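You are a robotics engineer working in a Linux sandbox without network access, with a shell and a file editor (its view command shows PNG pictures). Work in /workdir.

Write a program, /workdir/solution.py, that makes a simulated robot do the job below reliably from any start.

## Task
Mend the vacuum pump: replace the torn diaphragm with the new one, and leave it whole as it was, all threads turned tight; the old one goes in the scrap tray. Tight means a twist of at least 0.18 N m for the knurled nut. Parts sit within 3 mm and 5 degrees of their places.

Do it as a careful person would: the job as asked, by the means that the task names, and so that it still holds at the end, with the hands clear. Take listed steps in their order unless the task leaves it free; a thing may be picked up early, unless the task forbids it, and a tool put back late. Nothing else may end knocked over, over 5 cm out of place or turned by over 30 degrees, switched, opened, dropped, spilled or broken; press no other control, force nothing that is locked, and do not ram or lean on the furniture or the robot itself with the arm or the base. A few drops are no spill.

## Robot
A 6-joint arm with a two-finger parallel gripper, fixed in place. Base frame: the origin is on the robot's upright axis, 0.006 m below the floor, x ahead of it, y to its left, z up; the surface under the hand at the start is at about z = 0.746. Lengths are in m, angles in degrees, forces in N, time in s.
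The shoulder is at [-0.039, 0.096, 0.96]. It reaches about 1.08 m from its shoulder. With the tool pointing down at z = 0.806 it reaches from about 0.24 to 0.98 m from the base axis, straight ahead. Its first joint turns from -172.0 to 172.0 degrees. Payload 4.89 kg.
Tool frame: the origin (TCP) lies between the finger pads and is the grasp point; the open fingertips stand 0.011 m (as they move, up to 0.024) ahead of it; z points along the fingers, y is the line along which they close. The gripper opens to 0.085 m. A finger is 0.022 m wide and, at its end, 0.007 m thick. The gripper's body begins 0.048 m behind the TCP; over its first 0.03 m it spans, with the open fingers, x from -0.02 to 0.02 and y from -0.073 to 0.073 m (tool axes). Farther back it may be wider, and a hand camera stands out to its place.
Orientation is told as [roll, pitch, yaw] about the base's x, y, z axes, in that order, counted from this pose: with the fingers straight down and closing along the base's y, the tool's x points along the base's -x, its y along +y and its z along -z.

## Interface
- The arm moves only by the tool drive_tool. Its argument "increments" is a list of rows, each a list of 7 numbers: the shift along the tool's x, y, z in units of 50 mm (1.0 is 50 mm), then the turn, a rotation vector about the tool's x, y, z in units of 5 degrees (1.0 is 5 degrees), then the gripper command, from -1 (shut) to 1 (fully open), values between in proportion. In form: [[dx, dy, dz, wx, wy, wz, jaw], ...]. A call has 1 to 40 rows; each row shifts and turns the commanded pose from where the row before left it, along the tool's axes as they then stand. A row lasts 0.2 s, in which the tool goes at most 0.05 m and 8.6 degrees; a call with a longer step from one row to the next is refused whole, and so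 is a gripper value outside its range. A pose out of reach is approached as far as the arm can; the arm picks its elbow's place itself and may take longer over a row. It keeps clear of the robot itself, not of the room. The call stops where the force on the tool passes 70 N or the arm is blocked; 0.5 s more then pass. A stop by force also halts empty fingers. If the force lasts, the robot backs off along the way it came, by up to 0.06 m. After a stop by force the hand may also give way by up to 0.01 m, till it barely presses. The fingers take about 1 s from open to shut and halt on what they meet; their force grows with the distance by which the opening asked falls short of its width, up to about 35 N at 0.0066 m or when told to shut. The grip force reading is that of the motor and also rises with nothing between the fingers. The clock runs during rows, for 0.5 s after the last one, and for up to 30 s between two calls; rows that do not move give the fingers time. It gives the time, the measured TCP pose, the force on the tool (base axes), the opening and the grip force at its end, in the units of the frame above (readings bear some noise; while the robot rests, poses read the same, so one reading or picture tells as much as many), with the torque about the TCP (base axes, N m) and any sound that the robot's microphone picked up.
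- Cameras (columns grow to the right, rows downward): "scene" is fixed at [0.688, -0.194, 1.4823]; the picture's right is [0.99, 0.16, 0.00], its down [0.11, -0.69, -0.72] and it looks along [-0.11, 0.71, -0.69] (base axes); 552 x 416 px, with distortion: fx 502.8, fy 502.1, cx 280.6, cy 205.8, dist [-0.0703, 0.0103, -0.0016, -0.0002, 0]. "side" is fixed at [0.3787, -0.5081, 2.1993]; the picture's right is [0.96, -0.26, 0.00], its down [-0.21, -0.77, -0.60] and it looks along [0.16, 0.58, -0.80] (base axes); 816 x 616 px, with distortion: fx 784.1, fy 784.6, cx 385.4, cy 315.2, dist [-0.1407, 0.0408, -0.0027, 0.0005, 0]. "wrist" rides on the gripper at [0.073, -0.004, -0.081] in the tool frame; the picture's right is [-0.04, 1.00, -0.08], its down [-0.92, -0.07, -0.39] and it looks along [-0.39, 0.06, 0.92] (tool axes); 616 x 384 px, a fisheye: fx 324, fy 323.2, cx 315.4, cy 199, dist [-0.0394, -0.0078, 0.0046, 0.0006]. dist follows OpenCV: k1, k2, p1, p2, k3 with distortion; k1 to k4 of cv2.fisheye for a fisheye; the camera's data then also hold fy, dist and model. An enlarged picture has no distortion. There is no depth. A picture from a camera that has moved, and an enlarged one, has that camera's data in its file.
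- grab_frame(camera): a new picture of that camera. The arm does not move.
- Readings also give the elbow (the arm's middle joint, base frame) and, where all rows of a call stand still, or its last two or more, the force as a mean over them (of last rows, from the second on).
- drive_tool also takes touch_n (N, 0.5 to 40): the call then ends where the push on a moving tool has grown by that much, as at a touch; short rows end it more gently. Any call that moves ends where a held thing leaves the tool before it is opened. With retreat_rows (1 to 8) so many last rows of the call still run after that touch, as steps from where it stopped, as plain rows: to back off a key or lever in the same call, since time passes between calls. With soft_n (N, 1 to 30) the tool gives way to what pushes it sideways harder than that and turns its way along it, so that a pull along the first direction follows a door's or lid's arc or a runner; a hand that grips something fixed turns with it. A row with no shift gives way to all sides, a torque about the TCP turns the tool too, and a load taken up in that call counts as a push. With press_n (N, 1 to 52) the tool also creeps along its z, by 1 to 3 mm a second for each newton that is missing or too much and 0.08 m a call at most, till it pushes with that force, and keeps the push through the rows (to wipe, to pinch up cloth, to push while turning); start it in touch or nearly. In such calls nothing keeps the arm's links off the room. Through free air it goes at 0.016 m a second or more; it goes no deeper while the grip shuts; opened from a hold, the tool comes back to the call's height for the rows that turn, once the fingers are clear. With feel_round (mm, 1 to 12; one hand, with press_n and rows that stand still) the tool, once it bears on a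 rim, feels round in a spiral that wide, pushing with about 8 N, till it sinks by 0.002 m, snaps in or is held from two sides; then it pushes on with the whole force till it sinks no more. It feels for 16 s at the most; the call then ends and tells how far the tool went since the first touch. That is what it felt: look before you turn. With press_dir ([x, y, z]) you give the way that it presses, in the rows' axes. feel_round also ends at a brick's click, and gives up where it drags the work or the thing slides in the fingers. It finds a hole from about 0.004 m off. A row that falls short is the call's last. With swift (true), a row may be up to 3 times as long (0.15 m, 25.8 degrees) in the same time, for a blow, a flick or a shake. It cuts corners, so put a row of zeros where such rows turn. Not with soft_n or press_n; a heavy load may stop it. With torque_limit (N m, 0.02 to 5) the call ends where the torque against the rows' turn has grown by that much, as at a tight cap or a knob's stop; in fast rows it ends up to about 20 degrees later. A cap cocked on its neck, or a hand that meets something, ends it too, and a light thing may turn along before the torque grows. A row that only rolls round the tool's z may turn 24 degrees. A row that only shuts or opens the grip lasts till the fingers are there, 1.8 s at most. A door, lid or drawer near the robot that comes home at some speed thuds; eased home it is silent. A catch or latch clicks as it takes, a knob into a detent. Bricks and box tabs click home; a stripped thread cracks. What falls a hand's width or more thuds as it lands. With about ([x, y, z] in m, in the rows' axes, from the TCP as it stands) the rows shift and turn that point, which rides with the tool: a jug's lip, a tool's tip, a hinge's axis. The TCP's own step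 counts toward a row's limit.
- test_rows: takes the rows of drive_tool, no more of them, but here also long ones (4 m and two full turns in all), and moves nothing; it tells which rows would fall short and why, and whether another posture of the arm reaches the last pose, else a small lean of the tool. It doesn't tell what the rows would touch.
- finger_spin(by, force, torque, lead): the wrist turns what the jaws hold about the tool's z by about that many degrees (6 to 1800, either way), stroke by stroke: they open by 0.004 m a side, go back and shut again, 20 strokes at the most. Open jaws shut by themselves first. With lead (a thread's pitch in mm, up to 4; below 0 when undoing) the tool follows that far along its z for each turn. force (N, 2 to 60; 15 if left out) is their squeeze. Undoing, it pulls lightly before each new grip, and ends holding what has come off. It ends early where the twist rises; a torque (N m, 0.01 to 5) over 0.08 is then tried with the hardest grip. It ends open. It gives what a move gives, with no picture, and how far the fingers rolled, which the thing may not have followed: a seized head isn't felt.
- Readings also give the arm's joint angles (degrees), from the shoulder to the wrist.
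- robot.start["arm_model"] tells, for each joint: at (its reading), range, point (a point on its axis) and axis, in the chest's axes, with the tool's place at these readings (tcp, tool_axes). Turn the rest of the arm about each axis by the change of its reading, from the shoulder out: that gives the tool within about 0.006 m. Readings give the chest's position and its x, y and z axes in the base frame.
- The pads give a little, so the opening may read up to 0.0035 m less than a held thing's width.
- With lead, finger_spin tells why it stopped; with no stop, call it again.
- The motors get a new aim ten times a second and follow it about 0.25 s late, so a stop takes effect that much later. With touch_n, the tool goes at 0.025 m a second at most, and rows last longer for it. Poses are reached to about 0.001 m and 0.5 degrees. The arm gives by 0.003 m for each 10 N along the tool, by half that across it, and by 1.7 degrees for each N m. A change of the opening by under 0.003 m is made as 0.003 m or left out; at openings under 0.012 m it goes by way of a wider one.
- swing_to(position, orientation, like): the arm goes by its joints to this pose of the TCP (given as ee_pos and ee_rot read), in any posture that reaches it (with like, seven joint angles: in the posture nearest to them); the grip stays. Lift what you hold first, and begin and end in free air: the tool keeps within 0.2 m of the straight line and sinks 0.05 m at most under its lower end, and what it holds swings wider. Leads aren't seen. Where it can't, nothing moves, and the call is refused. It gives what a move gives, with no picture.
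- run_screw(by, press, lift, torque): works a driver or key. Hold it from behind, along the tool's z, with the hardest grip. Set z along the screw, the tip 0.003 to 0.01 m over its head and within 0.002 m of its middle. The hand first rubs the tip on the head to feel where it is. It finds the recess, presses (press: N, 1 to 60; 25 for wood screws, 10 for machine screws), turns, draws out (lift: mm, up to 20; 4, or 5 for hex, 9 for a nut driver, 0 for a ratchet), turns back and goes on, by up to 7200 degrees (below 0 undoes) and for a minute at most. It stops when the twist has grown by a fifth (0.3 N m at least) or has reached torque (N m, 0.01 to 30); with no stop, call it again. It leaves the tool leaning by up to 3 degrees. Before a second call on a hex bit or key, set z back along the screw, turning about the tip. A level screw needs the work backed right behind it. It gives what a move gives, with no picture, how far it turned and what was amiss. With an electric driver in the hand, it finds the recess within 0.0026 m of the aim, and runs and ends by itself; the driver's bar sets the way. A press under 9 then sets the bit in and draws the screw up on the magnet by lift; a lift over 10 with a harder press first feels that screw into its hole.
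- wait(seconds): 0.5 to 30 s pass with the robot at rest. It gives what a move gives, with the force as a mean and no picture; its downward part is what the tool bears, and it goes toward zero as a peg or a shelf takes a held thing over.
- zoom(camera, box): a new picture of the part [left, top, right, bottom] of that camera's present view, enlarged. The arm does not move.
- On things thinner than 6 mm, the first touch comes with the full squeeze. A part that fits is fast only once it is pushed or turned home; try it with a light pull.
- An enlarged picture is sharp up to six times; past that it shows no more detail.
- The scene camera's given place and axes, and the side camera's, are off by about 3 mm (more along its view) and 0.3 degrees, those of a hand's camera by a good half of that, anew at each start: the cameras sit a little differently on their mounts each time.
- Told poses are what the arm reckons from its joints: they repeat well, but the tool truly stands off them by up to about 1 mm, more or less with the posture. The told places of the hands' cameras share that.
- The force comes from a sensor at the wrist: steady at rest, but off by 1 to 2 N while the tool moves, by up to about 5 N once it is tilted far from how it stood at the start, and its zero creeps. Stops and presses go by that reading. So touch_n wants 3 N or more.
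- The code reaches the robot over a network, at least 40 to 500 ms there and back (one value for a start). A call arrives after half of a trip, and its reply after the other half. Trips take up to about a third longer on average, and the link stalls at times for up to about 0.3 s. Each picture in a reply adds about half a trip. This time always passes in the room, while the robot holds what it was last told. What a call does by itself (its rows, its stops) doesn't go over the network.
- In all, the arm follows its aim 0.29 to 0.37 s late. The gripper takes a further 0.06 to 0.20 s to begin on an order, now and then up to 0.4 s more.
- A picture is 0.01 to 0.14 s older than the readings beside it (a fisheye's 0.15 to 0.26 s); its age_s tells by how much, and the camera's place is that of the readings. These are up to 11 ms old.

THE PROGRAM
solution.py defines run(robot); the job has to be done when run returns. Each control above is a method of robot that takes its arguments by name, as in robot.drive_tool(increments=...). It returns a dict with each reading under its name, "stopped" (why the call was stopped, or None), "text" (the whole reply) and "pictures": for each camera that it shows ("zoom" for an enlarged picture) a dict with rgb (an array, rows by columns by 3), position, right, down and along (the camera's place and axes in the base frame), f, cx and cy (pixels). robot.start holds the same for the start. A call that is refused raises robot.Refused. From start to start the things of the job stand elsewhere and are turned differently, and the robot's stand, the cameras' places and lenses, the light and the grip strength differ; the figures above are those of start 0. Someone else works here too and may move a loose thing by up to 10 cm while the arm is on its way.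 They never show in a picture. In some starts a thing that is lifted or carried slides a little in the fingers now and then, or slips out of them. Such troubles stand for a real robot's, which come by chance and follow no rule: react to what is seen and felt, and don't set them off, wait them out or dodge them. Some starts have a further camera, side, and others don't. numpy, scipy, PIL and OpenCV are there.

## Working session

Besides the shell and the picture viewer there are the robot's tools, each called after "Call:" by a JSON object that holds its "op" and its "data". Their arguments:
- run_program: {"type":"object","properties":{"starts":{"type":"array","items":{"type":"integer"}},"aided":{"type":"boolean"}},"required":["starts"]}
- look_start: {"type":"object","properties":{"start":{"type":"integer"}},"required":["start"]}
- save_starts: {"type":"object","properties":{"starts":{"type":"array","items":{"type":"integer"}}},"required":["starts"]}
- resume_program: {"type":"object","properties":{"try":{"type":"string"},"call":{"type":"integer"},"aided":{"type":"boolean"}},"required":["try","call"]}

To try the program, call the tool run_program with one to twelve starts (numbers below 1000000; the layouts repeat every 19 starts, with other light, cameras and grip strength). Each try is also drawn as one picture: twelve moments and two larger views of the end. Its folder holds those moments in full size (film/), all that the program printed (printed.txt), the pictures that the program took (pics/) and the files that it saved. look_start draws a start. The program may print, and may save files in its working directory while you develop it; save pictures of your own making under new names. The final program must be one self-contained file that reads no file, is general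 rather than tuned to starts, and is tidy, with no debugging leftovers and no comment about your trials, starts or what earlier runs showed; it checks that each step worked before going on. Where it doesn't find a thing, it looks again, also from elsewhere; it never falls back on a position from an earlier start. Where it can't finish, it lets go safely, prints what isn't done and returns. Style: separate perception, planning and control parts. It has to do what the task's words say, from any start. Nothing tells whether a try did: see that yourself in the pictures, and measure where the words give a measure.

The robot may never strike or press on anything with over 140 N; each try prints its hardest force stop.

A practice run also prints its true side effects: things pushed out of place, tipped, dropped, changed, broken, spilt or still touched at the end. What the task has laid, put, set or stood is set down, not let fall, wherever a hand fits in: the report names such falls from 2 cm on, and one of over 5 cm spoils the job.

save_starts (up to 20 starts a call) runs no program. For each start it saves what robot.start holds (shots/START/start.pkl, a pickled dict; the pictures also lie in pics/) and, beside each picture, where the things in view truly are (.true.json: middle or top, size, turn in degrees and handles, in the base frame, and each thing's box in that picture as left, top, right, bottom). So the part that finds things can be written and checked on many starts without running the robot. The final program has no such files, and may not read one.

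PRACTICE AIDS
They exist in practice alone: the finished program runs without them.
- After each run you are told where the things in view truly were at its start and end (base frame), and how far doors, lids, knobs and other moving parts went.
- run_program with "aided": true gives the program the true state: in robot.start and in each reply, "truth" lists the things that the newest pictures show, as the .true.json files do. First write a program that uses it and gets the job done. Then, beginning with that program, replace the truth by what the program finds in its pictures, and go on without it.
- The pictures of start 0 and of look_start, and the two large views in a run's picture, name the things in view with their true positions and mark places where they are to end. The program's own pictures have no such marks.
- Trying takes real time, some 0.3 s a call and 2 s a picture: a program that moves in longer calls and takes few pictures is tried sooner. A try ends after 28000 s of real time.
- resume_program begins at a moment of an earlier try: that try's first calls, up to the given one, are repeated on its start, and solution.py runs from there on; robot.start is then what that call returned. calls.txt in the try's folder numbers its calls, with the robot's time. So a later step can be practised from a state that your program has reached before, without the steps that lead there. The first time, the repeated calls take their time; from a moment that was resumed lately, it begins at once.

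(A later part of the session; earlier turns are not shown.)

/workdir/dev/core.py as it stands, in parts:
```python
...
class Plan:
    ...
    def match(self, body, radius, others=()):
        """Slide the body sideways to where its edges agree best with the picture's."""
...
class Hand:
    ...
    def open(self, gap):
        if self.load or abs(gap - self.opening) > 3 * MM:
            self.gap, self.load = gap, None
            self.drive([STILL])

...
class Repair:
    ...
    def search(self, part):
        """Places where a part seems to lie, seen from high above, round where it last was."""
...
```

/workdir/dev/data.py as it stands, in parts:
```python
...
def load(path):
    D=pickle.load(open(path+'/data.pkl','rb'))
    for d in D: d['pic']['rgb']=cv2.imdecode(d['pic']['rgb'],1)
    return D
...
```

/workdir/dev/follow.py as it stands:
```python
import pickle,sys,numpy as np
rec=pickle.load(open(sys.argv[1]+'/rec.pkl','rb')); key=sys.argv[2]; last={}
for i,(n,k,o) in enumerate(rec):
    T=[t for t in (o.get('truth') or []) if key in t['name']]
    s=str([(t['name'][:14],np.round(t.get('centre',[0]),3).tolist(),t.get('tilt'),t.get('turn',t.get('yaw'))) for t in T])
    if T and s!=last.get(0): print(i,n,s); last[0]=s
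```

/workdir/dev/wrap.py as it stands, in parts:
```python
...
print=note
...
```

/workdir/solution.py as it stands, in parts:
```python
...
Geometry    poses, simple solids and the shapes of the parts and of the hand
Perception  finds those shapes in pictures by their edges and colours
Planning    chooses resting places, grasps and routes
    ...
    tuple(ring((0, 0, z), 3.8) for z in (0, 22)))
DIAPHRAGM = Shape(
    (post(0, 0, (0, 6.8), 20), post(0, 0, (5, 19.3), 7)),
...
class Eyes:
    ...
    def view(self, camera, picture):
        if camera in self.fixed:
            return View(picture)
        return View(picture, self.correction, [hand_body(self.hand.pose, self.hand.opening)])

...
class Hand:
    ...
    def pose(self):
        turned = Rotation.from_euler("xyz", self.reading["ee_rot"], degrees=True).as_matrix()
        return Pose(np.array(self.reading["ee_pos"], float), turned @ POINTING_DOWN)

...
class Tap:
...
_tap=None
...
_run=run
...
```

```bash
cd /workdir && for s in 5 7 16; do echo == $s; n=$(grep -n 'does not go into' runs/013_start$s/printed.txt | head -1 | cut -d: -f1); sed -n "$((n-30)),$((n))p" runs/013_start$s/printed.txt | grep -v 'drive_ 3 t' | cut -c1-250; done
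```

```text
== 5
# near 0.3s motor-side nut 281.0 0.95
# inspect 0.7s motor-side nut [0.4463, -0.2146, 0.7432] moved [0.2, -0.2, -0.3] home [38.7, -128.9, -87.9] tilt 0.2 err [0.3, -0.5, -2.0] true tilt 0
  268 drive_ 1 t 1030.2 0.4581 -0.2178 0.8377 R 0.2 -0.4 -15.0 F 0.0 0.4 0.7 Tz 0.0 op 0.0424 0.0 j6 -31.1 
  270 drive_ 8 touch_=6.0 t 1034.7 0.4462 -0.2145 0.7763 R -0.2 0.0 -15.0 F -0.3 -0.8 0.2 Tz 0.01 op 0.0424 0.1 j6 -31.7 
  271 drive_ 1 t 1036.6 0.4461 -0.2144 0.7762 R -0.2 0.0 -15.0 F -0.8 -0.8 0.2 Tz 0.0 op 0.0249 36.2 j6 -31.7 
  272 drive_ 13 t 1040.3 0.4462 -0.2147 0.8164 R -0.1 0.0 -15.0 F 0.0 -0.8 -0.6 Tz -0.01 op 0.0249 36.0 j6 -31.7 
  273 drive_ 5 t 1042.7 0.4462 -0.2146 0.9141 R -0.1 0.0 -15.0 F -0.3 -0.5 -0.8 Tz 0.0 op 0.0249 35.8 j6 -31.7 
  274 drive_ 6 t 1045.1 0.5775 -0.1829 0.9133 R -0.1 0.0 -15.0 F -0.2 -0.9 0.0 Tz 0.0 op 0.0249 35.7 j6 -18.6 
  276 zoom wrist [221, 175, 351, 305]
# fit_load 0.0s sup 0.85 fits 9 shift [0.5, -0.1, -0.9] at [0.2, -0.1, 32.0] axis [-0.6, 0.0] err [-0.3, 0.2, -1.7] true tilt 0
  282 drive_ 11 touch_=4.0 t 1059.2 0.5773 -0.183 0.8681 R -0.1 -0.7 -15.0 F 0.0 -1.4 0.9 Tz 0.01 op 0.0249 35.9 j6 -18.7 stopped in row 9: TOUCH
  283 drive_ 4 touch_=4.0 t 1060.8 0.5773 -0.183 0.8681 R -0.1 -0.7 -15.0 F 0.5 -1.1 0.3 Tz 0.01 op 0.0249 35.7 j6 -18.7 stopped in row 4: TOUCH
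# lower 0.0s short -2.6
  284 drive_ 6 t 1063.1 0.5774 -0.1835 0.8824 R -0.1 -0.7 -15.0 F 0.4 -0.9 -0.7 Tz -0.01 op 0.0249 35.3 j6 -18.7 
  286 zoom wrist [221, 175, 352, 306]
# fit_load 0.0s sup 0.82 fits 1 shift [0.4, 0.3, -0.1] at [0.6, 0.2, 31.9] axis [-1.6, 0.0] err [-0.2, 0.5, -1.2] true tilt 0
  288 drive_ 11 touch_=4.0 t 1070.4 0.5771 -0.1837 0.8708 R 0.3 -1.9 -15.0 F 0.3 -1.1 0.4 Tz -0.01 op 0.0249 35.8 j6 -19.1 stopped in row 8: TOUCH
  289 drive_ 6 touch_=4.0 t 1072.4 0.5773 -0.1834 0.868 R 0.3 -1.8 -15.0 F 0.3 -0.6 0.3 Tz 0.01 op 0.0249 35.4 j6 -19.1 stopped in row 6: TOUCH
  290 drive_ 4 touch_=4.0 t 1074.0 0.5773 -0.1834 0.868 R 0.3 -1.8 -15.0 F 0.3 -0.6 0.4 Tz 0.01 op 0.0249 35.6 j6 -19.1 stopped in row 3: TOUCH
# lower 0.0s short -2.6
  291 drive_ 6 t 1076.3 0.5774 -0.184 0.8822 R 0.3 -1.9 -15.0 F -0.2 0.1 -0.9 Tz -0.02 op 0.0249 35.6 j6 -19.1 
!! motor-side nut: it does not go into its place; trying again
== 7
  228 drive_ 1 t 853.9 0.4357 -0.0886 0.7628 R -0.2 0.0 -15.1 F -0.9 0.1 0.3 Tz 0.0 op 0.0241 39.1 j6 -18.3 
  229 drive_ 13 t 857.6 0.4355 -0.0882 0.8019 R -0.2 0.0 -15.1 F -1.1 0.3 -1.3 Tz -0.01 op 0.0241 39.0 j6 -18.3 
  230 drive_ 5 t 860.1 0.4355 -0.0884 0.901 R -0.2 0.0 -15.1 F -1.2 -0.1 -0.9 Tz -0.01 op 0.0241 39.0 j6 -18.3 
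  231 drive_ 8 t 862.8 0.5833 -0.2149 0.9 R -0.2 0.3 -15.1 F -1.3 0.1 -0.5 Tz -0.01 op 0.0241 39.0 j6 -20.8 
  233 zoom wrist [240, 170, 368, 298]
# fit_load 0.1s sup 0.94 fits 9 shift [0.5, -1.2, -0.1] at [0.2, -0.0, 33.3] axis [3.7, -0.2] err [0.7, -0.9, -1.3] true tilt 1
  238 drive_ 11 touch_=4.0 t 875.4 0.5859 -0.2143 0.8512 R -0.3 3.6 -15.3 F -0.7 0.0 0.2 Tz 0.01 op 0.0241 39.2 j6 -19.8 stopped in row 10: TOUCH
  239 drive_ 4 touch_=4.0 t 877.0 0.5859 -0.2143 0.8512 R -0.3 3.6 -15.3 F -0.9 0.0 0.3 Tz 0.02 op 0.0241 39.3 j6 -19.9 stopped in row 4: TOUCH
# lower 0.0s short -2.9
  240 drive_ 6 t 879.3 0.5858 -0.2138 0.8653 R -0.3 3.7 -15.3 F -0.9 0.1 -1.3 Tz -0.02 op 0.0241 38.9 j6 -19.8 
  242 zoom wrist [236, 168, 365, 297]
# fit_load 0.0s sup 0.89 fits 1 shift [0.1, 0.3, -0.2] at [0.3, 0.3, 33.1] axis [4.1, -0.2] err [0.5, -0.0, -1.3] true tilt 0
  248 drive_ 11 touch_=4.0 t 893.7 0.5863 -0.2142 0.8511 R -0.2 4.5 -15.3 F -1.1 0.5 -0.1 Tz 0.02 op 0.0241 39.1 j6 -19.7 stopped in row 9: TOUCH
  249 drive_ 4 touch_=4.0 t 895.3 0.5863 -0.2142 0.8511 R -0.2 4.5 -15.3 F -0.6 -0.3 0.0 Tz 0.03 op 0.0241 38.7 j6 -19.7 stopped in row 3: TOUCH
# lower 0.0s short -2.8
  250 drive_ 6 t 897.7 0.5862 -0.2139 0.8647 R -0.3 4.5 -15.3 F -1.0 -0.2 -1.5 Tz -0.02 op 0.0241 38.8 j6 -19.6 
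!! hose-side nut: it does not go into its place; trying again
== 16
  242 zoom wrist [209, 90, 368, 250]
# near 0.3s hose-side nut 266.0 0.92
# inspect 0.7s hose-side nut [0.5399, -0.4708, 0.7423] moved [0.0, 0.1, 0.4] home [-72.4, -192.9, -85.2] tilt 0.1 err [-0.1, 0.2, -1.2] true tilt 0
  243 drive_ 1 t 792.0 0.5401 -0.4823 0.8355 R 0.0 0.1 -89.7 F -0.3 -0.2 -0.2 Tz 0.02 op 0.042 0.1 j6 33.1 
  248 drive_ 8 touch_=6.0 t 799.9 0.54 -0.4711 0.7754 R 0.0 0.1 -90.2 F -1.0 -0.1 0.2 Tz 0.01 op 0.042 0.0 j6 34.2 
  249 drive_ 1 t 801.5 0.54 -0.4711 0.7755 R 0.0 0.1 -90.2 F -1.1 -0.2 0.6 Tz 0.01 op 0.0239 43.9 j6 34.2 
  250 drive_ 13 t 804.9 0.5402 -0.4712 0.8145 R 0.0 0.1 -90.2 F -0.4 0.2 -0.6 Tz 0.02 op 0.0239 43.9 j6 34.2 
  251 drive_ 5 t 806.9 0.5398 -0.4708 0.9135 R 0.0 0.1 -90.2 F 0.1 0.1 -0.3 Tz 0.0 op 0.0239 43.7 j6 34.2 
  252 drive_ 8 t 809.3 0.479 -0.6683 0.9121 R 0.0 0.1 -90.2 F -0.5 0.3 -1.5 Tz 0.03 op 0.0239 44.2 j6 22.5 
  254 zoom wrist [219, 182, 353, 316]
# fit_load 0.0s sup 0.93 fits 9 shift [-1.0, 0.5, -0.4] at [-0.7, 0.4, 32.8] axis [2.5, 0.0] err [0.4, -1.1, -1.0] true tilt 0
  256 drive_ 11 touch_=4.0 t 815.3 0.4784 -0.6687 0.8646 R 0.0 2.3 -90.2 F -0.2 -0.6 0.4 Tz 0.02 op 0.0239 44.0 j6 22.1 stopped in row 9: TOUCH
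  257 drive_ 4 touch_=4.0 t 816.6 0.4784 -0.6687 0.8646 R 0.0 2.3 -90.1 F 0.2 -0.4 0.0 Tz 0.04 op 0.0239 43.9 j6 22.1 stopped in row 3: TOUCH
# lower 0.0s short -3.0
  258 drive_ 6 t 818.6 0.4785 -0.6685 0.8784 R 0.0 2.4 -90.1 F -0.2 -0.2 -1.2 Tz 0.01 op 0.0239 44.0 j6 22.1 
  260 zoom wrist [220, 183, 355, 317]
# fit_load 0.0s sup 0.94 fits 1 shift [-0.4, -0.1, -0.4] at [-1.1, 0.3, 32.4] axis [4.6, 0.0] err [0.7, -0.8, -1.0] true tilt 0
  263 drive_ 11 touch_=4.0 t 826.2 0.4785 -0.6692 0.8645 R 0.0 4.6 -90.0 F -0.6 -0.2 0.1 Tz 0.04 op 0.0239 43.7 j6 21.6 stopped in row 9: TOUCH
  264 drive_ 4 touch_=4.0 t 827.6 0.4785 -0.6692 0.8645 R 0.0 4.6 -89.9 F -0.7 0.0 0.1 Tz 0.05 op 0.0239 43.5 j6 21.6 stopped in row 3: TOUCH
# lower 0.0s short -2.7
  265 drive_ 6 t 829.6 0.4787 -0.6694 0.8788 R 0.0 4.7 -90.0 F -0.6 -0.5 -0.3 Tz 0.02 op 0.0239 43.8 j6 21.6 
!! hose-side nut: it does not go into its place; trying again
```

```bash
cd /workdir && for s in 1 3 5 7 8 9 10 11 12 14 16 17; do echo -n "$s: "; awk '/^=====/{st=$2" "$4} /^# lower/{printf "%s:%s ", substr(st,1,4) substr(st,index(st," ")+1,3), $5}' runs/013_start$s/printed.txt; echo; done; echo; for s in 1 3 5 7 8 10 12 16 17; do echo -n "$s: "; awk '/checking that/{f=1} f && /^!!/ {printf "%s ", substr($0,1,90)}' runs/013_start$s/printed.txt | sed -e 's/np.float64//g' -e 's/\([0-9]\.[0-9][0-9]\)[0-9]*/\1/g' -e "s/'stopped in row//g" | cut -c1-200; echo; done; grep -c press_ runs/013_*/printed.txt
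```

```text
1: takifir:1.8 takisec:-0.2 takipum:0.1 putttor:-1.2 seatnew:3.2 puttpum:-0.8 screfir:-2.7 screfir:-2.4 scresec:-2.5 scresec:-2.2 
3: takifir:2.9 takisec:2.8 takipum:1.0 putttor:0.0 seatnew:-0.9 puttpum:-0.4 screfir:-1.2 scresec:0.8 
5: takifir:-0.4 takisec:-0.1 takipum:0.2 putttor:1.8 seatnew:-1.1 puttpum:-0.8 screfir:0.7 scresec:-2.6 scresec:-2.6 scresec:0.6 scresec:-2.4 
7: takifir:0.7 takisec:-0.9 takipum:-1.0 putttor:-1.7 seatnew:-1.8 puttpum:-1.4 screfir:-2.9 screfir:-2.8 screfir:-1.1 screfir:-3.0 screfir:0.7 scresec:0.2 
8: takifir:2.4 takisec:1.4 takipum:0.9 putttor:0.6 seatnew:-0.9 puttpum:-0.7 screfir:0.4 scresec:-2.2 
9: takisec:1.6 takipum:-0.1 putttor:1.4 seatnew:-2.5 seatnew:0.0 puttpum:-0.2 puttpum:-0.3 screfir:0.8 
10: takifir:0.8 takisec:0.0 takipum:0.0 putttor:-1.4 seatnew:-1.8 puttpum:-0.7 screfir:0.3 scresec:0.3 
11: takisec:0.8 takipum:0.7 putttor:1.1 seatnew:-0.7 puttpum:0.4 puttpum:2.4 puttpum:0.6 puttpum:-0.3 puttpum:-0.3 screfir:-0.9 scresec:-0.0 
12: takifir:-0.2 takisec:-0.0 takipum:0.5 putttor:-0.8 seatnew:-1.3 puttpum:-0.6 screfir:-2.4 scresec:-2.1 
14: takisec:1.3 takipum:1.7 putttor:0.5 seatnew:-0.6 seatnew:2.0 puttpum:-0.5 screfir:-1.6 
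16: takifir:0.6 takisec:-2.8 takipum:0.6 putttor:1.4 seatnew:-1.1 puttpum:-0.4 screfir:-3.0 screfir:-2.7 screfir:-0.2 screfir:-2.9 screfir:-2.5 screfir:0.1 screfir:-2.9 screfir:-3.7 screfir:-1.3 screfir:-3.3 screfir:-2.1 scresec:0.9 
17: takifir:3.0 takisec:4.1 takipum:1.0 putttor:0.6 seatnew:-1.1 puttpum:-0.3 screfir:-1.4 scresec:-1.4 

1: !! motor-side nut (0.21, (3.50),  4: !! hose-side nut (0.18, (1.50),  3: the torque grew  !! The pump is mended. 

3: !! motor-side nut (0.23, (0.70),  3: the torque gre !! hose-side nut (0.21, (1.0),  3: the torque grew by the amount  !! The pump is mended. 

5: !! motor-side nut (0.33, (22.29),  17: the torque gre !! hose-side nut (0.14, (0.40),  3: the torque gre !! The pump is mended. 

7: !! motor-side nut (0.22, (0.69),  3: the torque gre !! hose-side nut (0.24, (13.40),  11: the torque gre !! The pump is mended. 

8: !! motor-side nut (0.02, (0.10),   !! hose-side nut (0.12, (8.70),  7: the torque grew  !! The pump is mended. 

10: !! motor-side nut (0.23, (11.00),  9: the torque grew !! hose-side nut (0.08, (0.80),  3: the torque grew !! The pump is mended. 

12: !! motor-side nut (0.16, (0.39),  3: the torque gre !! hose-side nut (0.27, (1.09),  3: the torque grew !! The pump is mended. 

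16: !! motor-side nut (0.33, (8.49),  8: the torque grew !! hose-side nut (0.36, (0.89),  3: the torque grew !! The pump is mended. 

17: !! motor-side nut (0.27, (10.70),  9: the torque gre !! hose-side nut (0.29, (0.90),  3:  !! The pump is mended. 

runs/013_start1/printed.txt:1
runs/013_start10/printed.txt:0
runs/013_start11/printed.txt:0
runs/013_start12/printed.txt:0
runs/013_start14/printed.txt:0
runs/013_start16/printed.txt:0
runs/013_start17/printed.txt:0
runs/013_start3/printed.txt:0
runs/013_start5/printed.txt:0
runs/013_start7/printed.txt:0
runs/013_start8/printed.txt:0
runs/013_start9/printed.txt:0
```

```bash
cd /workdir && cat > dev/proof.py <<'E'
import pickle,sys,numpy as np
for s in sys.argv[1:]:
    rec=pickle.load(open(s+'/rec.pkl','rb'))
    def nut(o):
        T=[t for t in o['truth'] if 'nut' in t['name']]
        return min(T,key=lambda t:np.linalg.norm(np.array(t['centre'])[:2]-o['ee_pos'][:2])) if T else None
    for i,(n,k,o) in enumerate(rec):
        if n=='finger_spin' and k['by']>0 and o['stopped']:
            t=nut(o); print(s[-7:],i,'spin',t and (t['centre'][2],t['turn']),o['text'].split('fingers rolled')[1][:200].replace('\n',' ') if s.endswith('t1') else '')
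        if 'torque_limit' in k:
            a,b,c=[nut(rec[i+j][2]) for j in (-1,0,1)]
            print(s[-7:],i,'  proof',[t and (t['centre'][2],t['turn']) for t in (a,b,c)],'roll',round(rec[i-1][2]['ee_rot'][2]-o['ee_rot'][2],1),'Tz',o['torque'][2],'op',rec[i-1][2]['opening'],o['opening'])
E
python dev/proof.py runs/013_start{1,3,5,7,8,10,12,16,17}
```

```text
Traceback (most recent call last):
  File "/workdir/dev/proof.py", line 9, in <module>
    t=nut(o); print(s[-7:],i,'spin',t and (t['centre'][2],t['turn']),o['text'].split('fingers rolled')[1][:200].replace('\n',' ') if s.endswith('t1') else '')
                                                          ~^^^^^^^^
KeyError: 'turn'
```

```bash
cd /workdir && sed -i "s/t\['turn'\]/t['yaw']/g" dev/proof.py && python dev/proof.py runs/013_start{1,3,5,7,8,10,12,16,17}; python - <<'E'
import pickle
rec=pickle.load(open('/workdir/runs/013_start1/rec.pkl','rb'))
for t in rec[0][2]['truth']: print({k:v for k,v in t.items() if k!='box'})
E
```

```text
_start1 263 spin (0.824, -67.0) : 809.0 strokes: 7 stopped: the twist at the wrist rose to the torque asked for
_start1 303 spin (0.824, -72.0) : 809.0 strokes: 7 stopped: the twist at the wrist rose to the torque asked for
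_start1 316   proof [(0.824, -72.0), (0.824, -71.0), (0.824, -71.0)] roll 3.5 Tz -0.28 op 0.0221 0.0216
_start1 330   proof [(0.824, -67.0), (0.824, -69.0), (0.824, -68.0)] roll 1.5 Tz -0.21 op 0.0216 0.0216
_start3 276 spin (0.842, 178.0) 
_start3 349 spin (0.842, 71.0) 
_start3 364   proof [(0.842, 71.0), (0.842, 69.0), (0.842, 69.0)] roll 0.7 Tz -0.1 op 0.0244 0.024
_start3 377   proof [(0.842, 178.0), (0.842, 176.0), (0.842, 177.0)] roll 1.0 Tz -0.19 op 0.0256 0.0256
_start5 255 spin (0.843, 63.0) 
_start5 324 spin (0.843, -104.0) 
_start5 339   proof [(0.843, -104.0), (0.843, -105.0), (0.843, -104.0)] roll 22.3 Tz -0.31 op 0.0268 0.0249
_start5 348   proof [(0.843, 64.0), (0.843, 63.0), (0.843, 63.0)] roll 0.4 Tz -0.07 op 0.0264 0.026
_start7 303 spin (0.825, 130.0) 
_start7 340 spin (0.825, -65.0) 
_start7 354   proof [(0.825, -65.0), (0.825, -65.0), (0.825, -65.0)] roll 0.7 Tz -0.2 op 0.0255 0.0255
_start7 369   proof [(0.825, 130.0), (0.825, 129.0), (0.825, 130.0)] roll 13.4 Tz -0.25 op 0.0252 0.0235
_start8 243 spin (0.83, 104.0) 
_start8 278 spin (0.83, -59.0) 
_start8 290   proof [(0.83, -59.0), (0.83, -60.0), (0.83, -60.0)] roll 0.1 Tz -0.05 op 0.0248 0.0248
_start8 302   proof [(0.83, 104.0), (0.83, 104.0), (0.83, 104.0)] roll 8.7 Tz -0.18 op 0.0248 0.0236
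start10 246 spin (0.835, 78.0) 
start10 287 spin (0.835, 101.0) 
start10 300   proof [(0.835, 101.0), (0.835, 101.0), (0.835, 101.0)] roll 11.0 Tz -0.22 op 0.0232 0.022
start10 309   proof [(0.835, 78.0), (0.835, 76.0), (0.835, 76.0)] roll 0.8 Tz -0.06 op 0.0232 0.0232
start12 269 spin (0.83, -152.0) 
start12 305 spin (0.83, 154.0) 
start12 324   proof [(0.83, 154.0), (0.83, 154.0), (0.83, 154.0)] roll 0.4 Tz -0.07 op 0.0248 0.0248
start12 336   proof [(0.83, -152.0), (0.83, -152.0), (0.83, -151.0)] roll 1.1 Tz -0.24 op 0.0252 0.0252
start16 396 spin (0.839, 89.0) 
start16 432 spin (0.839, -77.0) 
start16 444   proof [(0.839, -77.0), (0.839, -77.0), (0.839, -76.0)] roll 8.5 Tz -0.38 op 0.0252 0.0239
start16 452   proof [(0.839, 89.0), (0.839, 89.0), (0.839, 89.0)] roll 0.9 Tz -0.27 op 0.026 0.026
start17 234 spin (0.84, -62.0) 
start17 270 spin (0.84, -93.0) 
start17 289   proof [(0.84, -93.0), (0.84, -93.0), (0.84, -93.0)] roll 10.7 Tz -0.25 op 0.0252 0.0239
start17 297   proof [(0.84, -62.0), (0.84, -62.0), (0.84, -62.0)] roll 0.9 Tz -0.2 op 0.0256 0.0256
{'name': 'new diaphragm', 'centre': [0.582, -0.171, 0.748], 'size': [0.037, 0.037, 0.019], 'yaw': 44.0, 'tilt': 0, 'foot_top_z': [0.738, 0.758]}
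{'name': 'pump head', 'centre': [0.616, -0.069, 0.803], 'size': [0.099, 0.049, 0.022], 'yaw': -89.0, 'tilt': 0, 'foot_top_z': [0.791, 0.814]}
{'name': 'knurled nut', 'centre': [0.615, -0.03, 0.825], 'size': [0.023, 0.023, 0.021], 'yaw': 19.0, 'tilt': 0, 'foot_top_z': [0.815, 0.836]}
{'name': 'knurled nut', 'centre': [0.623, -0.093, 0.824], 'size': [0.023, 0.023, 0.021], 'yaw': 25.0, 'tilt': 0, 'foot_top_z': [0.814, 0.835]}
{'name': 'scrap tray', 'top': [0.707, -0.203, 0.743], 'size': [0.104, 0.084], 'yaw': 152.0}
{'name': 'pump leaflet', 'centre': [0.914, -0.023, 0.882], 'size': [0.452, 0.207, 0.285], 'yaw': -90.0, 'tilt': 0, 'foot_top_z': [0.739, 1.025]}
{'name': 'scrap tray', 'centre': [0.707, -0.203, 0.752], 'size': [0.11, 0.09, 0.026], 'yaw': 152.0, 'tilt': 0, 'foot_top_z': [0.739, 0.765]}
```

```bash
cd /workdir && cat > dev/slips.py <<'E'
import pickle,sys,numpy as np,glob
for s in sys.argv[1:]:
    rec=pickle.load(open(s+'/rec.pkl','rb')); pump=[t for t in rec[0][2].get('truth',[]) if t['name']=='pump head']
    R=[(i,n,k,o) for i,(n,k,o) in enumerate(rec) if 'ee_pos' in o]
    for j,(i,n,k,o) in enumerate(R):
        if 'left the tool' in (o['stopped'] or ''):
            p=R[j-1][3]
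            print(s[-7:],i,'width',p['opening'],o['stopped'][:18],'of',len(k['increments']),'from',p['ee_pos'],'to',o['ee_pos'],'from pump',pump and round(float(np.linalg.norm(np.array(o['ee_pos'][:2])-pump[0]['centre'][:2])),3))
E
python dev/slips.py runs/013_start*; sed -n '111,177p;211,335p' runs/013_start14/printed.txt | grep -v '^  ' | cut -c1-200
```

```text
start11 43 width 0.0229 stopped in row 18: of 19 from [0.5892, -0.107, 0.8973] to [0.4644, -0.1583, 0.9015] from pump 0.131
start11 207 width 0.0517 stopped in row 4:  of 8 from [0.4016, -0.0655, 0.9021] to [0.5104, -0.1075, 0.9006] from pump 0.094
start14 45 width 0.0246 stopped in row 15: of 19 from [0.3693, 0.6039, 0.9032] to [0.377, 0.4878, 0.9032] from pump 0.113
start14 103 width 0.0515 stopped in row 7:  of 13 from [0.4018, 0.5976, 0.8179] to [0.4017, 0.5976, 0.8426] from pump 0.008
start14 185 width 0.0137 stopped in row 5:  of 16 from [0.7316, 0.2422, 0.9033] to [0.6278, 0.3533, 0.904] from pump 0.326
start14 232 width 0.0211 stopped in row 4:  of 6 from [0.4491, 0.397, 0.9029] to [0.4485, 0.3968, 0.8074] from pump 0.203
start14 353 width 0.0511 stopped in row 1:  of 1 from [0.418, 0.5645, 0.8335] to [0.4199, 0.565, 0.8354] from pump 0.033
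start14 393 width 0.0507 stopped in row 1:  of 1 from [0.4182, 0.5648, 0.8333] to [0.4194, 0.5651, 0.8362] from pump 0.032
start14 403 width 0.0511 stopped in row 1:  of 1 from [0.4183, 0.5651, 0.8334] to [0.4191, 0.566, 0.8356] from pump 0.031
start14 423 width 0.0511 stopped in row 1:  of 1 from [0.4181, 0.5652, 0.8335] to [0.4191, 0.5657, 0.8355] from pump 0.032
start14 433 width 0.0515 stopped in row 1:  of 1 from [0.4186, 0.5639, 0.8332] to [0.4192, 0.5645, 0.8354] from pump 0.033
start16 191 width 0.0545 stopped in row 7:  of 13 from [0.3885, -0.5167, 0.7729] to [0.3885, -0.5169, 0.7982] from pump 0.183
_start3 210 width 0.0536 stopped in row 9:  of 13 from [0.3536, -0.1688, 0.7777] to [0.3539, -0.1685, 0.8078] from pump 0.233
_start9 47 width 0.0265 stopped in row 17: of 20 from [0.6854, 0.2903, 0.9075] to [0.6108, 0.1883, 0.9025] from pump 0.122
===== taking the pump head off call 88 t 521.9
# near 0.4s pump head 378.0 0.85
# inspect 0.6s pump head [0.4019, 0.5978, 0.7891] moved [0.1, 0.1, -0.2] home [0.0, 0.2, -0.2] tilt 0.0 err [-0.3, 0.4, -0.1] true tilt 0
!! pump head: it slipped out of the fingers; trying again
# around 42.8s (280.0, 0.73, [0.402, 0.598, 0.801], 0.0)
# near 0.4s pump head 374.0 0.85
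# around 32.3s (392.0, 0.87, [0.402, 0.598, 0.802], 1.0)
# inspect 32.8s pump head [0.4015, 0.598, 0.7897] moved [-0.5, 0.2, 0.4] home [-0.4, 0.3, 0.4] tilt 0.9 err [-0.6, 0.6, 0.4] true tilt 0
# lower 0.0s short 1.7
# near 0.4s pump head 530.0 0.85
# inspect 0.6s pump head [0.2726, 0.4325, 0.7337] moved [0.2, 0.2, -1.1] home [-97.1, -185.9, -55.7] tilt 0.3 err [-0.6, 0.1, -0.5] true tilt 0
===== putting the torn diaphragm in the scrap tray call 143 t 675.0
===== seating the new diaphragm call 171 t 723.8
# near 0.3s new diaphragm 570.0 0.97
# inspect 0.7s new diaphragm [0.7315, 0.2425, 0.7342] moved [2.5, -4.1, 1.2] home [388.7, -289.3, -48.2] tilt 0.0 err [0.5, 0.5, 0.1] true tilt 0
!! new diaphragm: it slipped out of the fingers; trying again
# around 13.7s (172.0, 0.74, [0.693, 0.3, 0.746], 135.0)
# near 0.3s new diaphragm 215.0 0.85
# around 5.8s (219.0, 0.85, [0.693, 0.3, 0.745], 136.0)
# inspect 6.3s new diaphragm [0.6987, 0.2976, 0.7514] moved [-0.1, 0.2, -1.6] home [346.5, -241.1, -31.0] tilt 135.7 err [-3.7, 2.2, -4.7] true tilt 137
# lower 0.0s short -0.6
# around 21.8s (163.0, 0.75, [0.435, 0.411, 0.744], 138.0)
# near 0.3s new diaphragm 185.0 0.8
# around 5.7s (185.0, 0.8, [0.435, 0.412, 0.744], 138.0)
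# inspect 6.1s new diaphragm [0.4392, 0.4073, 0.7512] moved [-0.5, 0.4, 0.0] home [71.4, -180.4, -31.2] tilt 138.0 err [-3.3, 4.1, -5.1] true tilt 137
!! new diaphragm: it slipped out of the fingers; trying again
# around 21.9s
# around 13.1s (481.0, 0.87, [0.248, 0.541, 0.743], 0.0)
# near 0.3s new diaphragm 572.0 0.96
# around 5.7s (574.0, 0.97, [0.248, 0.541, 0.744], 0.0)
# inspect 6.4s new diaphragm [0.2483, 0.5411, 0.7342] moved [-0.2, -0.1, 1.2] home [-140.7, -83.6, -48.2] tilt 0.0 err [-0.7, 0.1, 0.0] true tilt 0
# fit_load 0.0s sup 0.79 fits 1313 shift [-1.5, -0.1, 1.3] at [-1.6, 0.0, 34.2] axis [0.5, 0.0] err [0.6, 1.4, -1.2] true tilt 0
# lower 0.0s short 2.0
# near 0.3s new diaphragm 455.0 0.93
# inspect 0.7s new diaphragm [0.4013, 0.5975, 0.7828] moved [-1.2, -0.2, -1.5] home [-0.5, -0.3, 0.4] tilt 0.1 err [-0.7, 0.5, 0.7] true tilt 0
===== putting the pump head back call 272 t 996.4
```

```bash
cd /workdir && sed -n '244,286p' runs/013_start14/printed.txt | grep -v 'drive_ 3 t' | cut -c1-170; python dev/follow.py runs/013_start14 'new dia' | awk '$1>195 && $1<236'
```

```text
# around 5.8s (219.0, 0.85, [0.693, 0.3, 0.745], 136.0)
# inspect 6.3s new diaphragm [0.6987, 0.2976, 0.7514] moved [-0.1, 0.2, -1.6] home [346.5, -241.1, -31.0] tilt 135.7 err [-3.7, 2.2, -4.7] true tilt 137
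  199 drive_ 4 t 791.2 0.6967 0.2983 0.7965 R -0.2 -0.2 158.2 F 0.4 0.0 0.6 Tz 0.0 op 0.0581 0.0 j6 -144.1 
  200 drive_ 8 touch_=6.0 t 793.6 0.6968 0.2983 0.7663 R -0.2 -0.2 158.2 F 0.0 0.1 0.5 Tz -0.01 op 0.0581 0.0 j6 -144.1 
  201 drive_ 1 t 795.8 0.6968 0.2983 0.7662 R -0.2 -0.2 158.2 F 0.7 0.1 -0.1 Tz 0.0 op 0.0394 32.5 j6 -144.1 
  202 drive_ 13 t 799.2 0.6968 0.2981 0.8057 R -0.2 -0.2 158.2 F 0.6 0.1 -0.5 Tz -0.01 op 0.0394 33.1 j6 -144.1 
  203 drive_ 5 t 801.0 0.6966 0.2993 0.9032 R 0.2 -0.1 158.2 F 0.5 0.4 -0.6 Tz -0.02 op 0.0394 33.0 j6 -143.9 
  204 drive_ 11 t 804.0 0.4377 0.407 0.9023 R -0.2 0.0 133.6 F 0.3 0.1 0.0 Tz 0.0 op 0.0394 33.3 j6 -100.4 
  205 drive_ 6 t 806.0 0.4382 0.4092 0.7966 R -0.6 -0.1 133.6 F 0.4 0.1 0.4 Tz 0.0 op 0.0394 33.1 j6 -100.3 
  207 drive_ 24 touch_=4.0 t 812.3 0.4379 0.4086 0.7659 R 0.1 -0.4 133.1 F 0.3 0.3 0.4 Tz 0.0 op 0.0394 33.5 j6 -100.0 stopped in row 21: TOUCH
  208 drive_ 5 touch_=4.0 t 813.6 0.4379 0.4086 0.7658 R 0.1 -0.4 133.1 F 0.4 0.1 0.6 Tz 0.0 op 0.0394 32.9 j6 -100.0 stopped in row 3: TOUCH
# lower 0.0s short -0.6
  209 drive_ 1 t 815.0 0.4379 0.4085 0.7658 R 0.1 -0.4 133.1 F 0.3 -0.2 0.5 Tz 0.0 op 0.0577 0.0 j6 -100.0 
  210 drive_ 6 t 817.0 0.4378 0.4084 0.8059 R 0.1 -0.4 133.1 F 0.5 0.2 -0.4 Tz 0.0 op 0.0577 0.0 j6 -100.0 
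  211 drive_ 5 t 818.8 0.4374 0.4084 0.9029 R 0.1 -0.4 133.1 F 0.3 -0.1 -0.6 Tz -0.02 op 0.0577 0.0 j6 -100.0 
  212 drive_ 9 t 821.4 0.3627 0.4653 1.0781 R -0.1 -0.3 79.8 F 0.8 0.0 -0.1 Tz -0.01 op 0.0577 0.1 j6 -36.9 
  213 drive_ 1 t 823.0 0.3627 0.4653 1.0781 R 0.0 -0.3 79.8 F 0.9 0.2 -0.3 Tz -0.01 op 0.085 0.0 j6 -36.9 
  214 zoom wrist [131, 0, 385, 254]
  215 drive_ 7 t 825.4 0.5211 0.4365 1.0786 R 0.1 0.1 79.3 F 0.3 0.3 -0.1 Tz -0.01 op 0.085 0.1 j6 -48.1 
  216 zoom wrist [259, 0, 514, 254]
# around 21.8s (163.0, 0.75, [0.435, 0.411, 0.744], 138.0)
  217 drive_ 10 t 850.4 0.391 0.4512 0.924 R 0.1 0.3 137.1 F 0.5 0.7 0.2 Tz -0.01 op 0.085 0.0 j6 -97.1 
  218 drive_ 1 t 851.8 0.391 0.4512 0.9241 R 0.1 0.2 137.1 F 0.8 0.8 -0.2 Tz -0.01 op 0.0573 0.0 j6 -97.1 
  219 zoom wrist [257, 2, 381, 127]
  220 drive_ 4 t 853.6 0.4269 0.4203 0.903 R 0.1 0.0 137.0 F 0.3 0.1 -0.1 Tz 0.0 op 0.0573 0.1 j6 -102.1 
  221 drive_ 4 t 855.2 0.426 0.4197 0.8341 R 0.1 0.0 137.1 F 0.2 0.3 0.1 Tz 0.0 op 0.0573 0.0 j6 -102.1 
  222 zoom wrist [223, 72, 396, 245]
# near 0.3s new diaphragm 185.0 0.8
# around 5.7s (185.0, 0.8, [0.435, 0.412, 0.744], 138.0)
# inspect 6.1s new diaphragm [0.4392, 0.4073, 0.7512] moved [-0.5, 0.4, 0.0] home [71.4, -180.4, -31.2] tilt 138.0 err [-3.3, 4.1, -5.1] true tilt 137
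  223 drive_ 4 t 863.1 0.4257 0.4193 0.9031 R 0.1 0.0 137.1 F 0.7 0.3 -0.7 Tz -0.01 op 0.0573 0.1 j6 -102.1 
  224 drive_ 29 t 869.7 0.4321 0.4148 0.903 R 0.1 -28.0 -46.1 F 1.3 1.1 -0.2 Tz -0.08 op 0.0573 0.0 j6 92.4 
  225 drive_ 6 t 871.7 0.4324 0.4147 0.7938 R 0.1 -28.0 -46.1 F 0.9 1.5 -0.1 Tz -0.09 op 0.0573 0.1 j6 92.3 
  227 drive_ 8 touch_=6.0 t 875.5 0.4316 0.415 0.7649 R 0.1 -28.0 -46.6 F 0.9 0.8 0.4 Tz -0.05 op 0.0573 0.0 j6 93.0 
  228 drive_ 1 t 877.8 0.4316 0.415 0.7649 R 0.1 -28.0 -46.6 F 1.1 0.8 0.6 Tz -0.05 op 0.0394 33.4 j6 93.0 
  229 drive_ 13 t 881.2 0.4318 0.4154 0.8045 R 0.1 -28.0 -46.6 F 0.8 1.1 -0.5 Tz -0.07 op 0.0394 33.3 j6 93.0 
  230 drive_ 5 t 883.0 0.4319 0.4155 0.9028 R 0.1 -28.0 -46.6 F 0.9 0.7 -0.8 Tz -0.05 op 0.0394 32.9 j6 93.0 
  231 drive_ 14 t 887.2 0.4491 0.397 0.9029 R 0.1 60.0 -46.4 F -0.2 -0.9 -0.4 Tz -0.13 op 0.0211 31.3 j6 38.6 
  232 drive_ 6 t 888.6 0.4485 0.3968 0.8074 R 0.0 60.4 -46.2 F -0.2 -0.9 -0.1 Tz -0.13 op 0.0 21.2 j6 38.0 stopped in row 4: the held thing left the tool; the commanded p
!! new diaphragm: it slipped out of the fingers; trying again
  233 drive_ 1 t 889.8 0.4485 0.3967 0.8071 R 0.0 60.3 -46.2 F -0.1 -0.8 0.1 Tz -0.1 op 0.0101 0.0 j6 38.1 
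201 drive_tool [('new diaphragm', [0.697, 0.298, 0.749], 137, -30.0)]
202 drive_tool [('new diaphragm', [0.697, 0.298, 0.789], 138, -30.0)]
203 drive_tool [('new diaphragm', [0.697, 0.298, 0.887], 138, -30.0)]
204 drive_tool [('new diaphragm', [0.438, 0.406, 0.886], 138, -54.0)]
205 drive_tool [('new diaphragm', [0.439, 0.409, 0.78], 138, -54.0)]
206 drive_tool [('new diaphragm', [0.438, 0.408, 0.78], 137, -55.0)]
207 drive_tool [('new diaphragm', [0.438, 0.408, 0.749], 137, -55.0)]
228 drive_tool [('new diaphragm', [0.438, 0.408, 0.749], 138, -55.0)]
229 drive_tool [('new diaphragm', [0.438, 0.408, 0.789], 138, -55.0)]
230 drive_tool [('new diaphragm', [0.438, 0.408, 0.887], 138, -55.0)]
231 drive_tool [('new diaphragm', [0.433, 0.419, 0.902], 87, 148.0)]
232 drive_tool [('new diaphragm', [0.301, 0.556, 0.752], 129, -144.0)]
233 drive_tool [('new diaphragm', [0.247, 0.543, 0.748], 23, 80.0)]
234 drive_tool [('new diaphragm', [0.249, 0.541, 0.744], 0, 87.0)]
```

```bash
cd /workdir && cat > dev/foot.py <<'E'
import pickle,sys,numpy as np,re
for s in sys.argv[1:]:
    rec=pickle.load(open(s+'/rec.pkl','rb')); st='';out=[];n=0;fl=''
    for l in open(s+'/printed.txt'):
        if l.startswith('====='): st=l
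        m=re.match(r'  (\d+) ',l)
        if m: n=int(m.group(1))
        if l.startswith('# fit_load'): fl=re.search(r'shift \[.*?, .*?, (.*?)\] at \[.*?, .*?, (.*?)\]',l).groups()
        if l.startswith('# lower') and 'screwing' in st:
            o=rec[n][2]; T=o['truth']; N=[t for t in T if 'nut' in t['name']]; H=[t for t in T if 'head' in t['name']]
            if not N or not H: continue
            t=min(N,key=lambda t:np.linalg.norm(np.array(t['centre'])[:2]-o['ee_pos'][:2]))
            out.append('%s: true %.0f tcp-nut %.1f fit %s'%(l.split()[-1],1000*(t['foot_top_z'][0]-H[0]['foot_top_z'][1]),1000*(o['ee_pos'][2]-t['foot_top_z'][0]),'/'.join(fl)))
    print(s[-7:],' | '.join(out[:4]))
E
python dev/foot.py runs/013_start*; grep -h 'did not close' runs/013_start{3,12}/printed.txt | cut -c1-80
```

```text
_start1 -2.7: true 5 tcp-nut 29.6 fit -1.4/31.6 | -2.4: true 5 tcp-nut 29.8 fit -0.1/31.5 | -2.5: true 5 tcp-nut 30.4 fit -0.7/32.2 | -2.2: true 5 tcp-nut 30.3 fit -0.4/31.8
start10 0.3: true 8 tcp-nut 29.8 fit -0.9/31.2 | 0.3: true 8 tcp-nut 31.2 fit -0.5/32.6
start11 -0.9: true 6 tcp-nut 32.6 fit 0.1/32.5 | -0.0: true -79 tcp-nut 23.6 fit 0.1/32.5
start12 -2.4: true 6 tcp-nut 32.2 fit -0.5/32.9 | -2.1: true 6 tcp-nut 32.4 fit -0.3/32.8
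start14 -1.6: true 6 tcp-nut 30.6 fit -1.3/31.3
start16 -3.0: true 5 tcp-nut 31.6 fit -0.4/32.8 | -2.7: true 5 tcp-nut 31.5 fit -0.4/32.4 | -0.2: true -84 tcp-nut 31.1 fit -0.4/32.4 | -2.9: true 5 tcp-nut 31.6 fit -0.9/32.7
start17 -1.4: true 6 tcp-nut 33.0 fit -0.4/33.3 | -1.4: true 6 tcp-nut 31.5 fit -0.7/31.7
_start3 -1.2: true 7 tcp-nut 31.0 fit -0.8/32.1 | 0.8: true 9 tcp-nut 31.6 fit -0.4/32.7
_start5 0.7: true 9 tcp-nut 32.2 fit -0.1/33.9 | -2.6: true 5 tcp-nut 31.1 fit -0.9/32.0 | -2.6: true 5 tcp-nut 31.0 fit -0.1/31.9 | 0.6: true -87 tcp-nut 31.6 fit -0.1/31.9
_start7 -2.9: true 6 tcp-nut 31.2 fit -0.1/33.3 | -2.8: true 6 tcp-nut 31.1 fit -0.2/33.1 | -1.1: true -83 tcp-nut 31.3 fit -0.2/33.1 | -3.0: true 6 tcp-nut 30.2 fit -0.7/32.3
_start8 0.4: true 9 tcp-nut 31.3 fit -0.5/33.0 | -2.2: true 6 tcp-nut 31.6 fit -0.1/32.9
_start9 0.8: true -87 tcp-nut 24.4 fit 6.5/36.3
!! motor-side nut: the fingers did not close on it; trying again
t 1396.4 calls 380 pump head: it slipped out of the fingers; trying again | moto
!! pump head: the fingers did not close on it; trying again
t 1355.1 calls 339 pump head: the fingers did not close on it; trying again | mo
```

```bash
cd /workdir && for s in 10 8; do awk '/screwing the first/{f=1} /screwing the second/{f=0} f' runs/013_start$s/printed.txt | awk '/fit_load/{f=1} f' | grep -v 'drive_ 3 t' | head -9 | cut -c1-210; done; awk '/screwing the first/{f=1} /screwing the second/{f=0} f' runs/013_start12/printed.txt | awk '/fit_load/{f=1} f' | grep -v 'drive_ 3 t' | head -8 | cut -c1-210
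```

```text
# fit_load 0.1s sup 0.92 fits 9 shift [-0.8, 0.3, -0.9] at [-1.0, 0.1, 31.2] axis [2.1, -0.1] err [0.6, -0.1, -1.6] true tilt 1
  236 drive_ 11 touch_=4.0 t 752.4 0.5954 0.0214 0.8628 R 0.2 1.9 0.1 F -1.0 0.4 0.8 Tz 0.0 op 0.0236 34.7 j6 -12.2 stopped in row 8: TOUCH
  237 drive_ 6 touch_=4.0 t 753.6 0.5954 0.0214 0.8628 R 0.2 1.9 0.1 F -1.3 0.2 0.8 Tz 0.01 op 0.0236 34.5 j6 -12.2 stopped in row 3: TOUCH
# lower 0.0s short 0.3
  239 finger 0 by=1800 lead=1.0 force=25 torque=0.3 t 820.6 0.5971 0.0212 0.8601 R -0.1 -0.3 -160.3 F -0.8 0.3 0.3 Tz 0.01 op 0.0352 0.2 j6 148.2 fingers rolled: 1060.0 ; strokes: 7
  241 finger 0 by=1800 lead=1.0 force=25 torque=0.3 t 884.2 0.596 0.0208 0.8577 R -0.2 -0.3 -160.6 F 0.1 0.7 -0.1 Tz 0.0 op 0.0352 0.0 j6 148.3 fingers rolled: 900.0 ; strokes: 6
  246 finger 0 by=1800 lead=1.0 force=25 torque=0.3 t 947.9 0.5965 0.0212 0.8554 R 0.0 0.0 -33.2 F -0.4 0.3 0.3 Tz 0.0 op 0.0348 0.0 j6 21.0 fingers rolled: 575.0 ; strokes: 6 ; stopped: the twist at the wrist 
  247 drive_ 6 t 949.8 0.5961 0.0213 0.8956 R 0.0 0.0 -33.2 F -0.7 0.8 -0.3 Tz -0.01 op 0.0348 0.1 j6 21.0 
  249 drive_ 7 t 953.4 0.6561 0.0214 1.0056 R 0.0 -0.2 0.2 F -0.5 0.2 0.1 Tz -0.03 op 0.0348 0.0 j6 -11.1 
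# fit_load 0.1s sup 0.88 fits 9 shift [-1.5, 1.2, -0.5] at [-1.9, -0.0, 33.0] axis [1.0, 0.6] err [1.6, -0.7, -2.2] true tilt 0
  231 drive_ 11 touch_=4.0 t 784.3 0.6028 -0.0983 0.8593 R 0.4 1.1 0.3 F -0.2 -0.2 0.0 Tz -0.02 op 0.0252 34.7 j6 -24.6 stopped in row 7: TOUCH
  232 drive_ 6 touch_=4.0 t 785.7 0.6028 -0.0983 0.8593 R 0.4 1.1 0.3 F -0.3 -0.2 0.3 Tz -0.02 op 0.0252 35.0 j6 -24.6 stopped in row 3: TOUCH
# lower 0.0s short 0.4
  234 finger 0 by=1800 lead=1.0 force=25 torque=0.3 t 853.4 0.6039 -0.0987 0.8572 R 0.7 -0.5 -180.0 F 0.3 -0.4 0.2 Tz -0.03 op 0.038 0.1 j6 156.0 fingers rolled: 1080.0 ; strokes: 7
  239 finger 0 by=1800 lead=1.0 force=25 torque=0.3 t 923.8 0.6051 -0.0991 0.8551 R -0.3 0.0 -179.9 F -0.7 0.1 0.0 Tz -0.02 op 0.038 0.0 j6 155.5 fingers rolled: 900.0 ; strokes: 6
  243 finger 0 by=1800 lead=1.0 force=25 torque=0.3 t 954.9 0.6045 -0.0995 0.8557 R 0.0 -0.2 -97.5 F -0.1 0.1 0.2 Tz -0.03 op 0.036 0.0 j6 73.3 fingers rolled: 143.0 ; strokes: 3 ; stopped: the twist at the wri
  244 drive_ 6 t 956.9 0.6044 -0.0994 0.8954 R 0.0 -0.2 -97.5 F -0.6 -0.2 0.1 Tz -0.06 op 0.036 0.1 j6 73.3 
  246 drive_ 15 t 962.4 0.6648 -0.0978 1.0006 R 0.0 0.0 -0.1 F -0.3 -0.2 0.2 Tz -0.02 op 0.036 0.1 j6 -21.8 
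# fit_load 0.0s sup 0.96 fits 9 shift [-1.5, 0.0, -0.5] at [-1.2, 0.3, 32.9] axis [1.9, 0.1] err [0.8, 0.4, -1.8] true tilt 1
  257 drive_ 11 touch_=4.0 t 885.6 0.5631 -0.263 0.8572 R 0.0 1.8 -14.9 F -0.5 -0.7 -3.4 Tz 0.0 op 0.0231 33.2 j6 -26.0 stopped in row 9: TOUCH
  258 drive_ 4 touch_=4.0 t 887.3 0.5627 -0.2631 0.8572 R 0.1 1.9 -14.9 F -0.3 -0.2 -0.3 Tz 0.01 op 0.0231 33.6 j6 -26.0 stopped in row 4: TOUCH
# lower 0.0s short -2.4
  263 finger 0 by=1800 lead=1.0 force=25 torque=0.3 t 962.1 0.5628 -0.2628 0.8547 R 0.1 0.1 165.6 F -0.1 -0.4 -0.2 Tz 0.0 op 0.0352 0.0 j6 153.1 fingers rolled: 1080.0 ; strokes: 7
  267 finger 0 by=1800 lead=1.0 force=25 torque=0.3 t 1032.1 0.5626 -0.2626 0.8525 R 0.9 -0.1 166.1 F -0.9 -0.5 -0.4 Tz 0.0 op 0.0352 0.1 j6 153.0 fingers rolled: 900.0 ; strokes: 6
  269 finger 0 by=1800 lead=1.0 force=25 torque=0.3 t 1071.5 0.5626 -0.2632 0.8514 R 0.0 -0.3 -37.4 F -0.2 -0.5 -0.3 Tz 0.0 op 0.0352 0.0 j6 -3.9 fingers rolled: 237.0 ; strokes: 4 ; stopped: the twist at the w
  270 drive_ 6 t 1073.6 0.5626 -0.2629 0.8914 R 0.0 -0.3 -37.4 F 0.0 -0.5 -0.6 Tz 0.01 op 0.0352 0.0 j6 -3.9 
```

```bash
cd /workdir && cp solution.py dev/sol013.py && cat > dev/r2.py <<'E'
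import sys,pickle,io,contextlib,numpy as np
sys.path.insert(0,'dev')
import sol013 as S
out=[]
fl=S.fit_load
def spy(view,tool,load):
    c=np.array(tool.position)
    out.append(dict(run=run,pic=S._tap.rec[-1][2]['pictures']['zoom'],cam=(view.camera.position,view.camera.axes),tool=(tool.position,tool.axes),load=(load.position,load.pose.axes,load.scale),
      shape={id(S.NUT):'NUT',id(S.HEAD):'HEAD',id(S.DIAPHRAGM):'DIAPHRAGM'}[id(load.shape)],truth=S._tap.truth,opening=[o for _,_,o in S._tap.rec if 'opening' in o][-1]['opening']))
    return fl(view,tool,load)
S.fit_load=spy
class R:
    class Refused(Exception): pass
for run in sys.argv[2:]:
    S._tap=S.Tap(R(),pickle.load(open(run+'/rec.pkl','rb')))
    with contextlib.redirect_stdout(io.StringIO()):
        try: S._run(S._tap)
        except Exception as e: print(run,repr(e),file=sys.stderr)
    print(run,len(out),flush=True)
pickle.dump(out,open(sys.argv[1],'wb'))
E
(python dev/r2.py dev/loads_a.pkl runs/013_start{1,5,7,8} & python dev/r2.py dev/loads_b.pkl runs/013_start{10,12,17,16}; wait)
```

```text
runs/013_start1 6
runs/013_start10 4
runs/013_start12 8
runs/013_start5 12
runs/013_start7 19
runs/013_start17 12
runs/013_start8 23
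runs/013_start16 23
```

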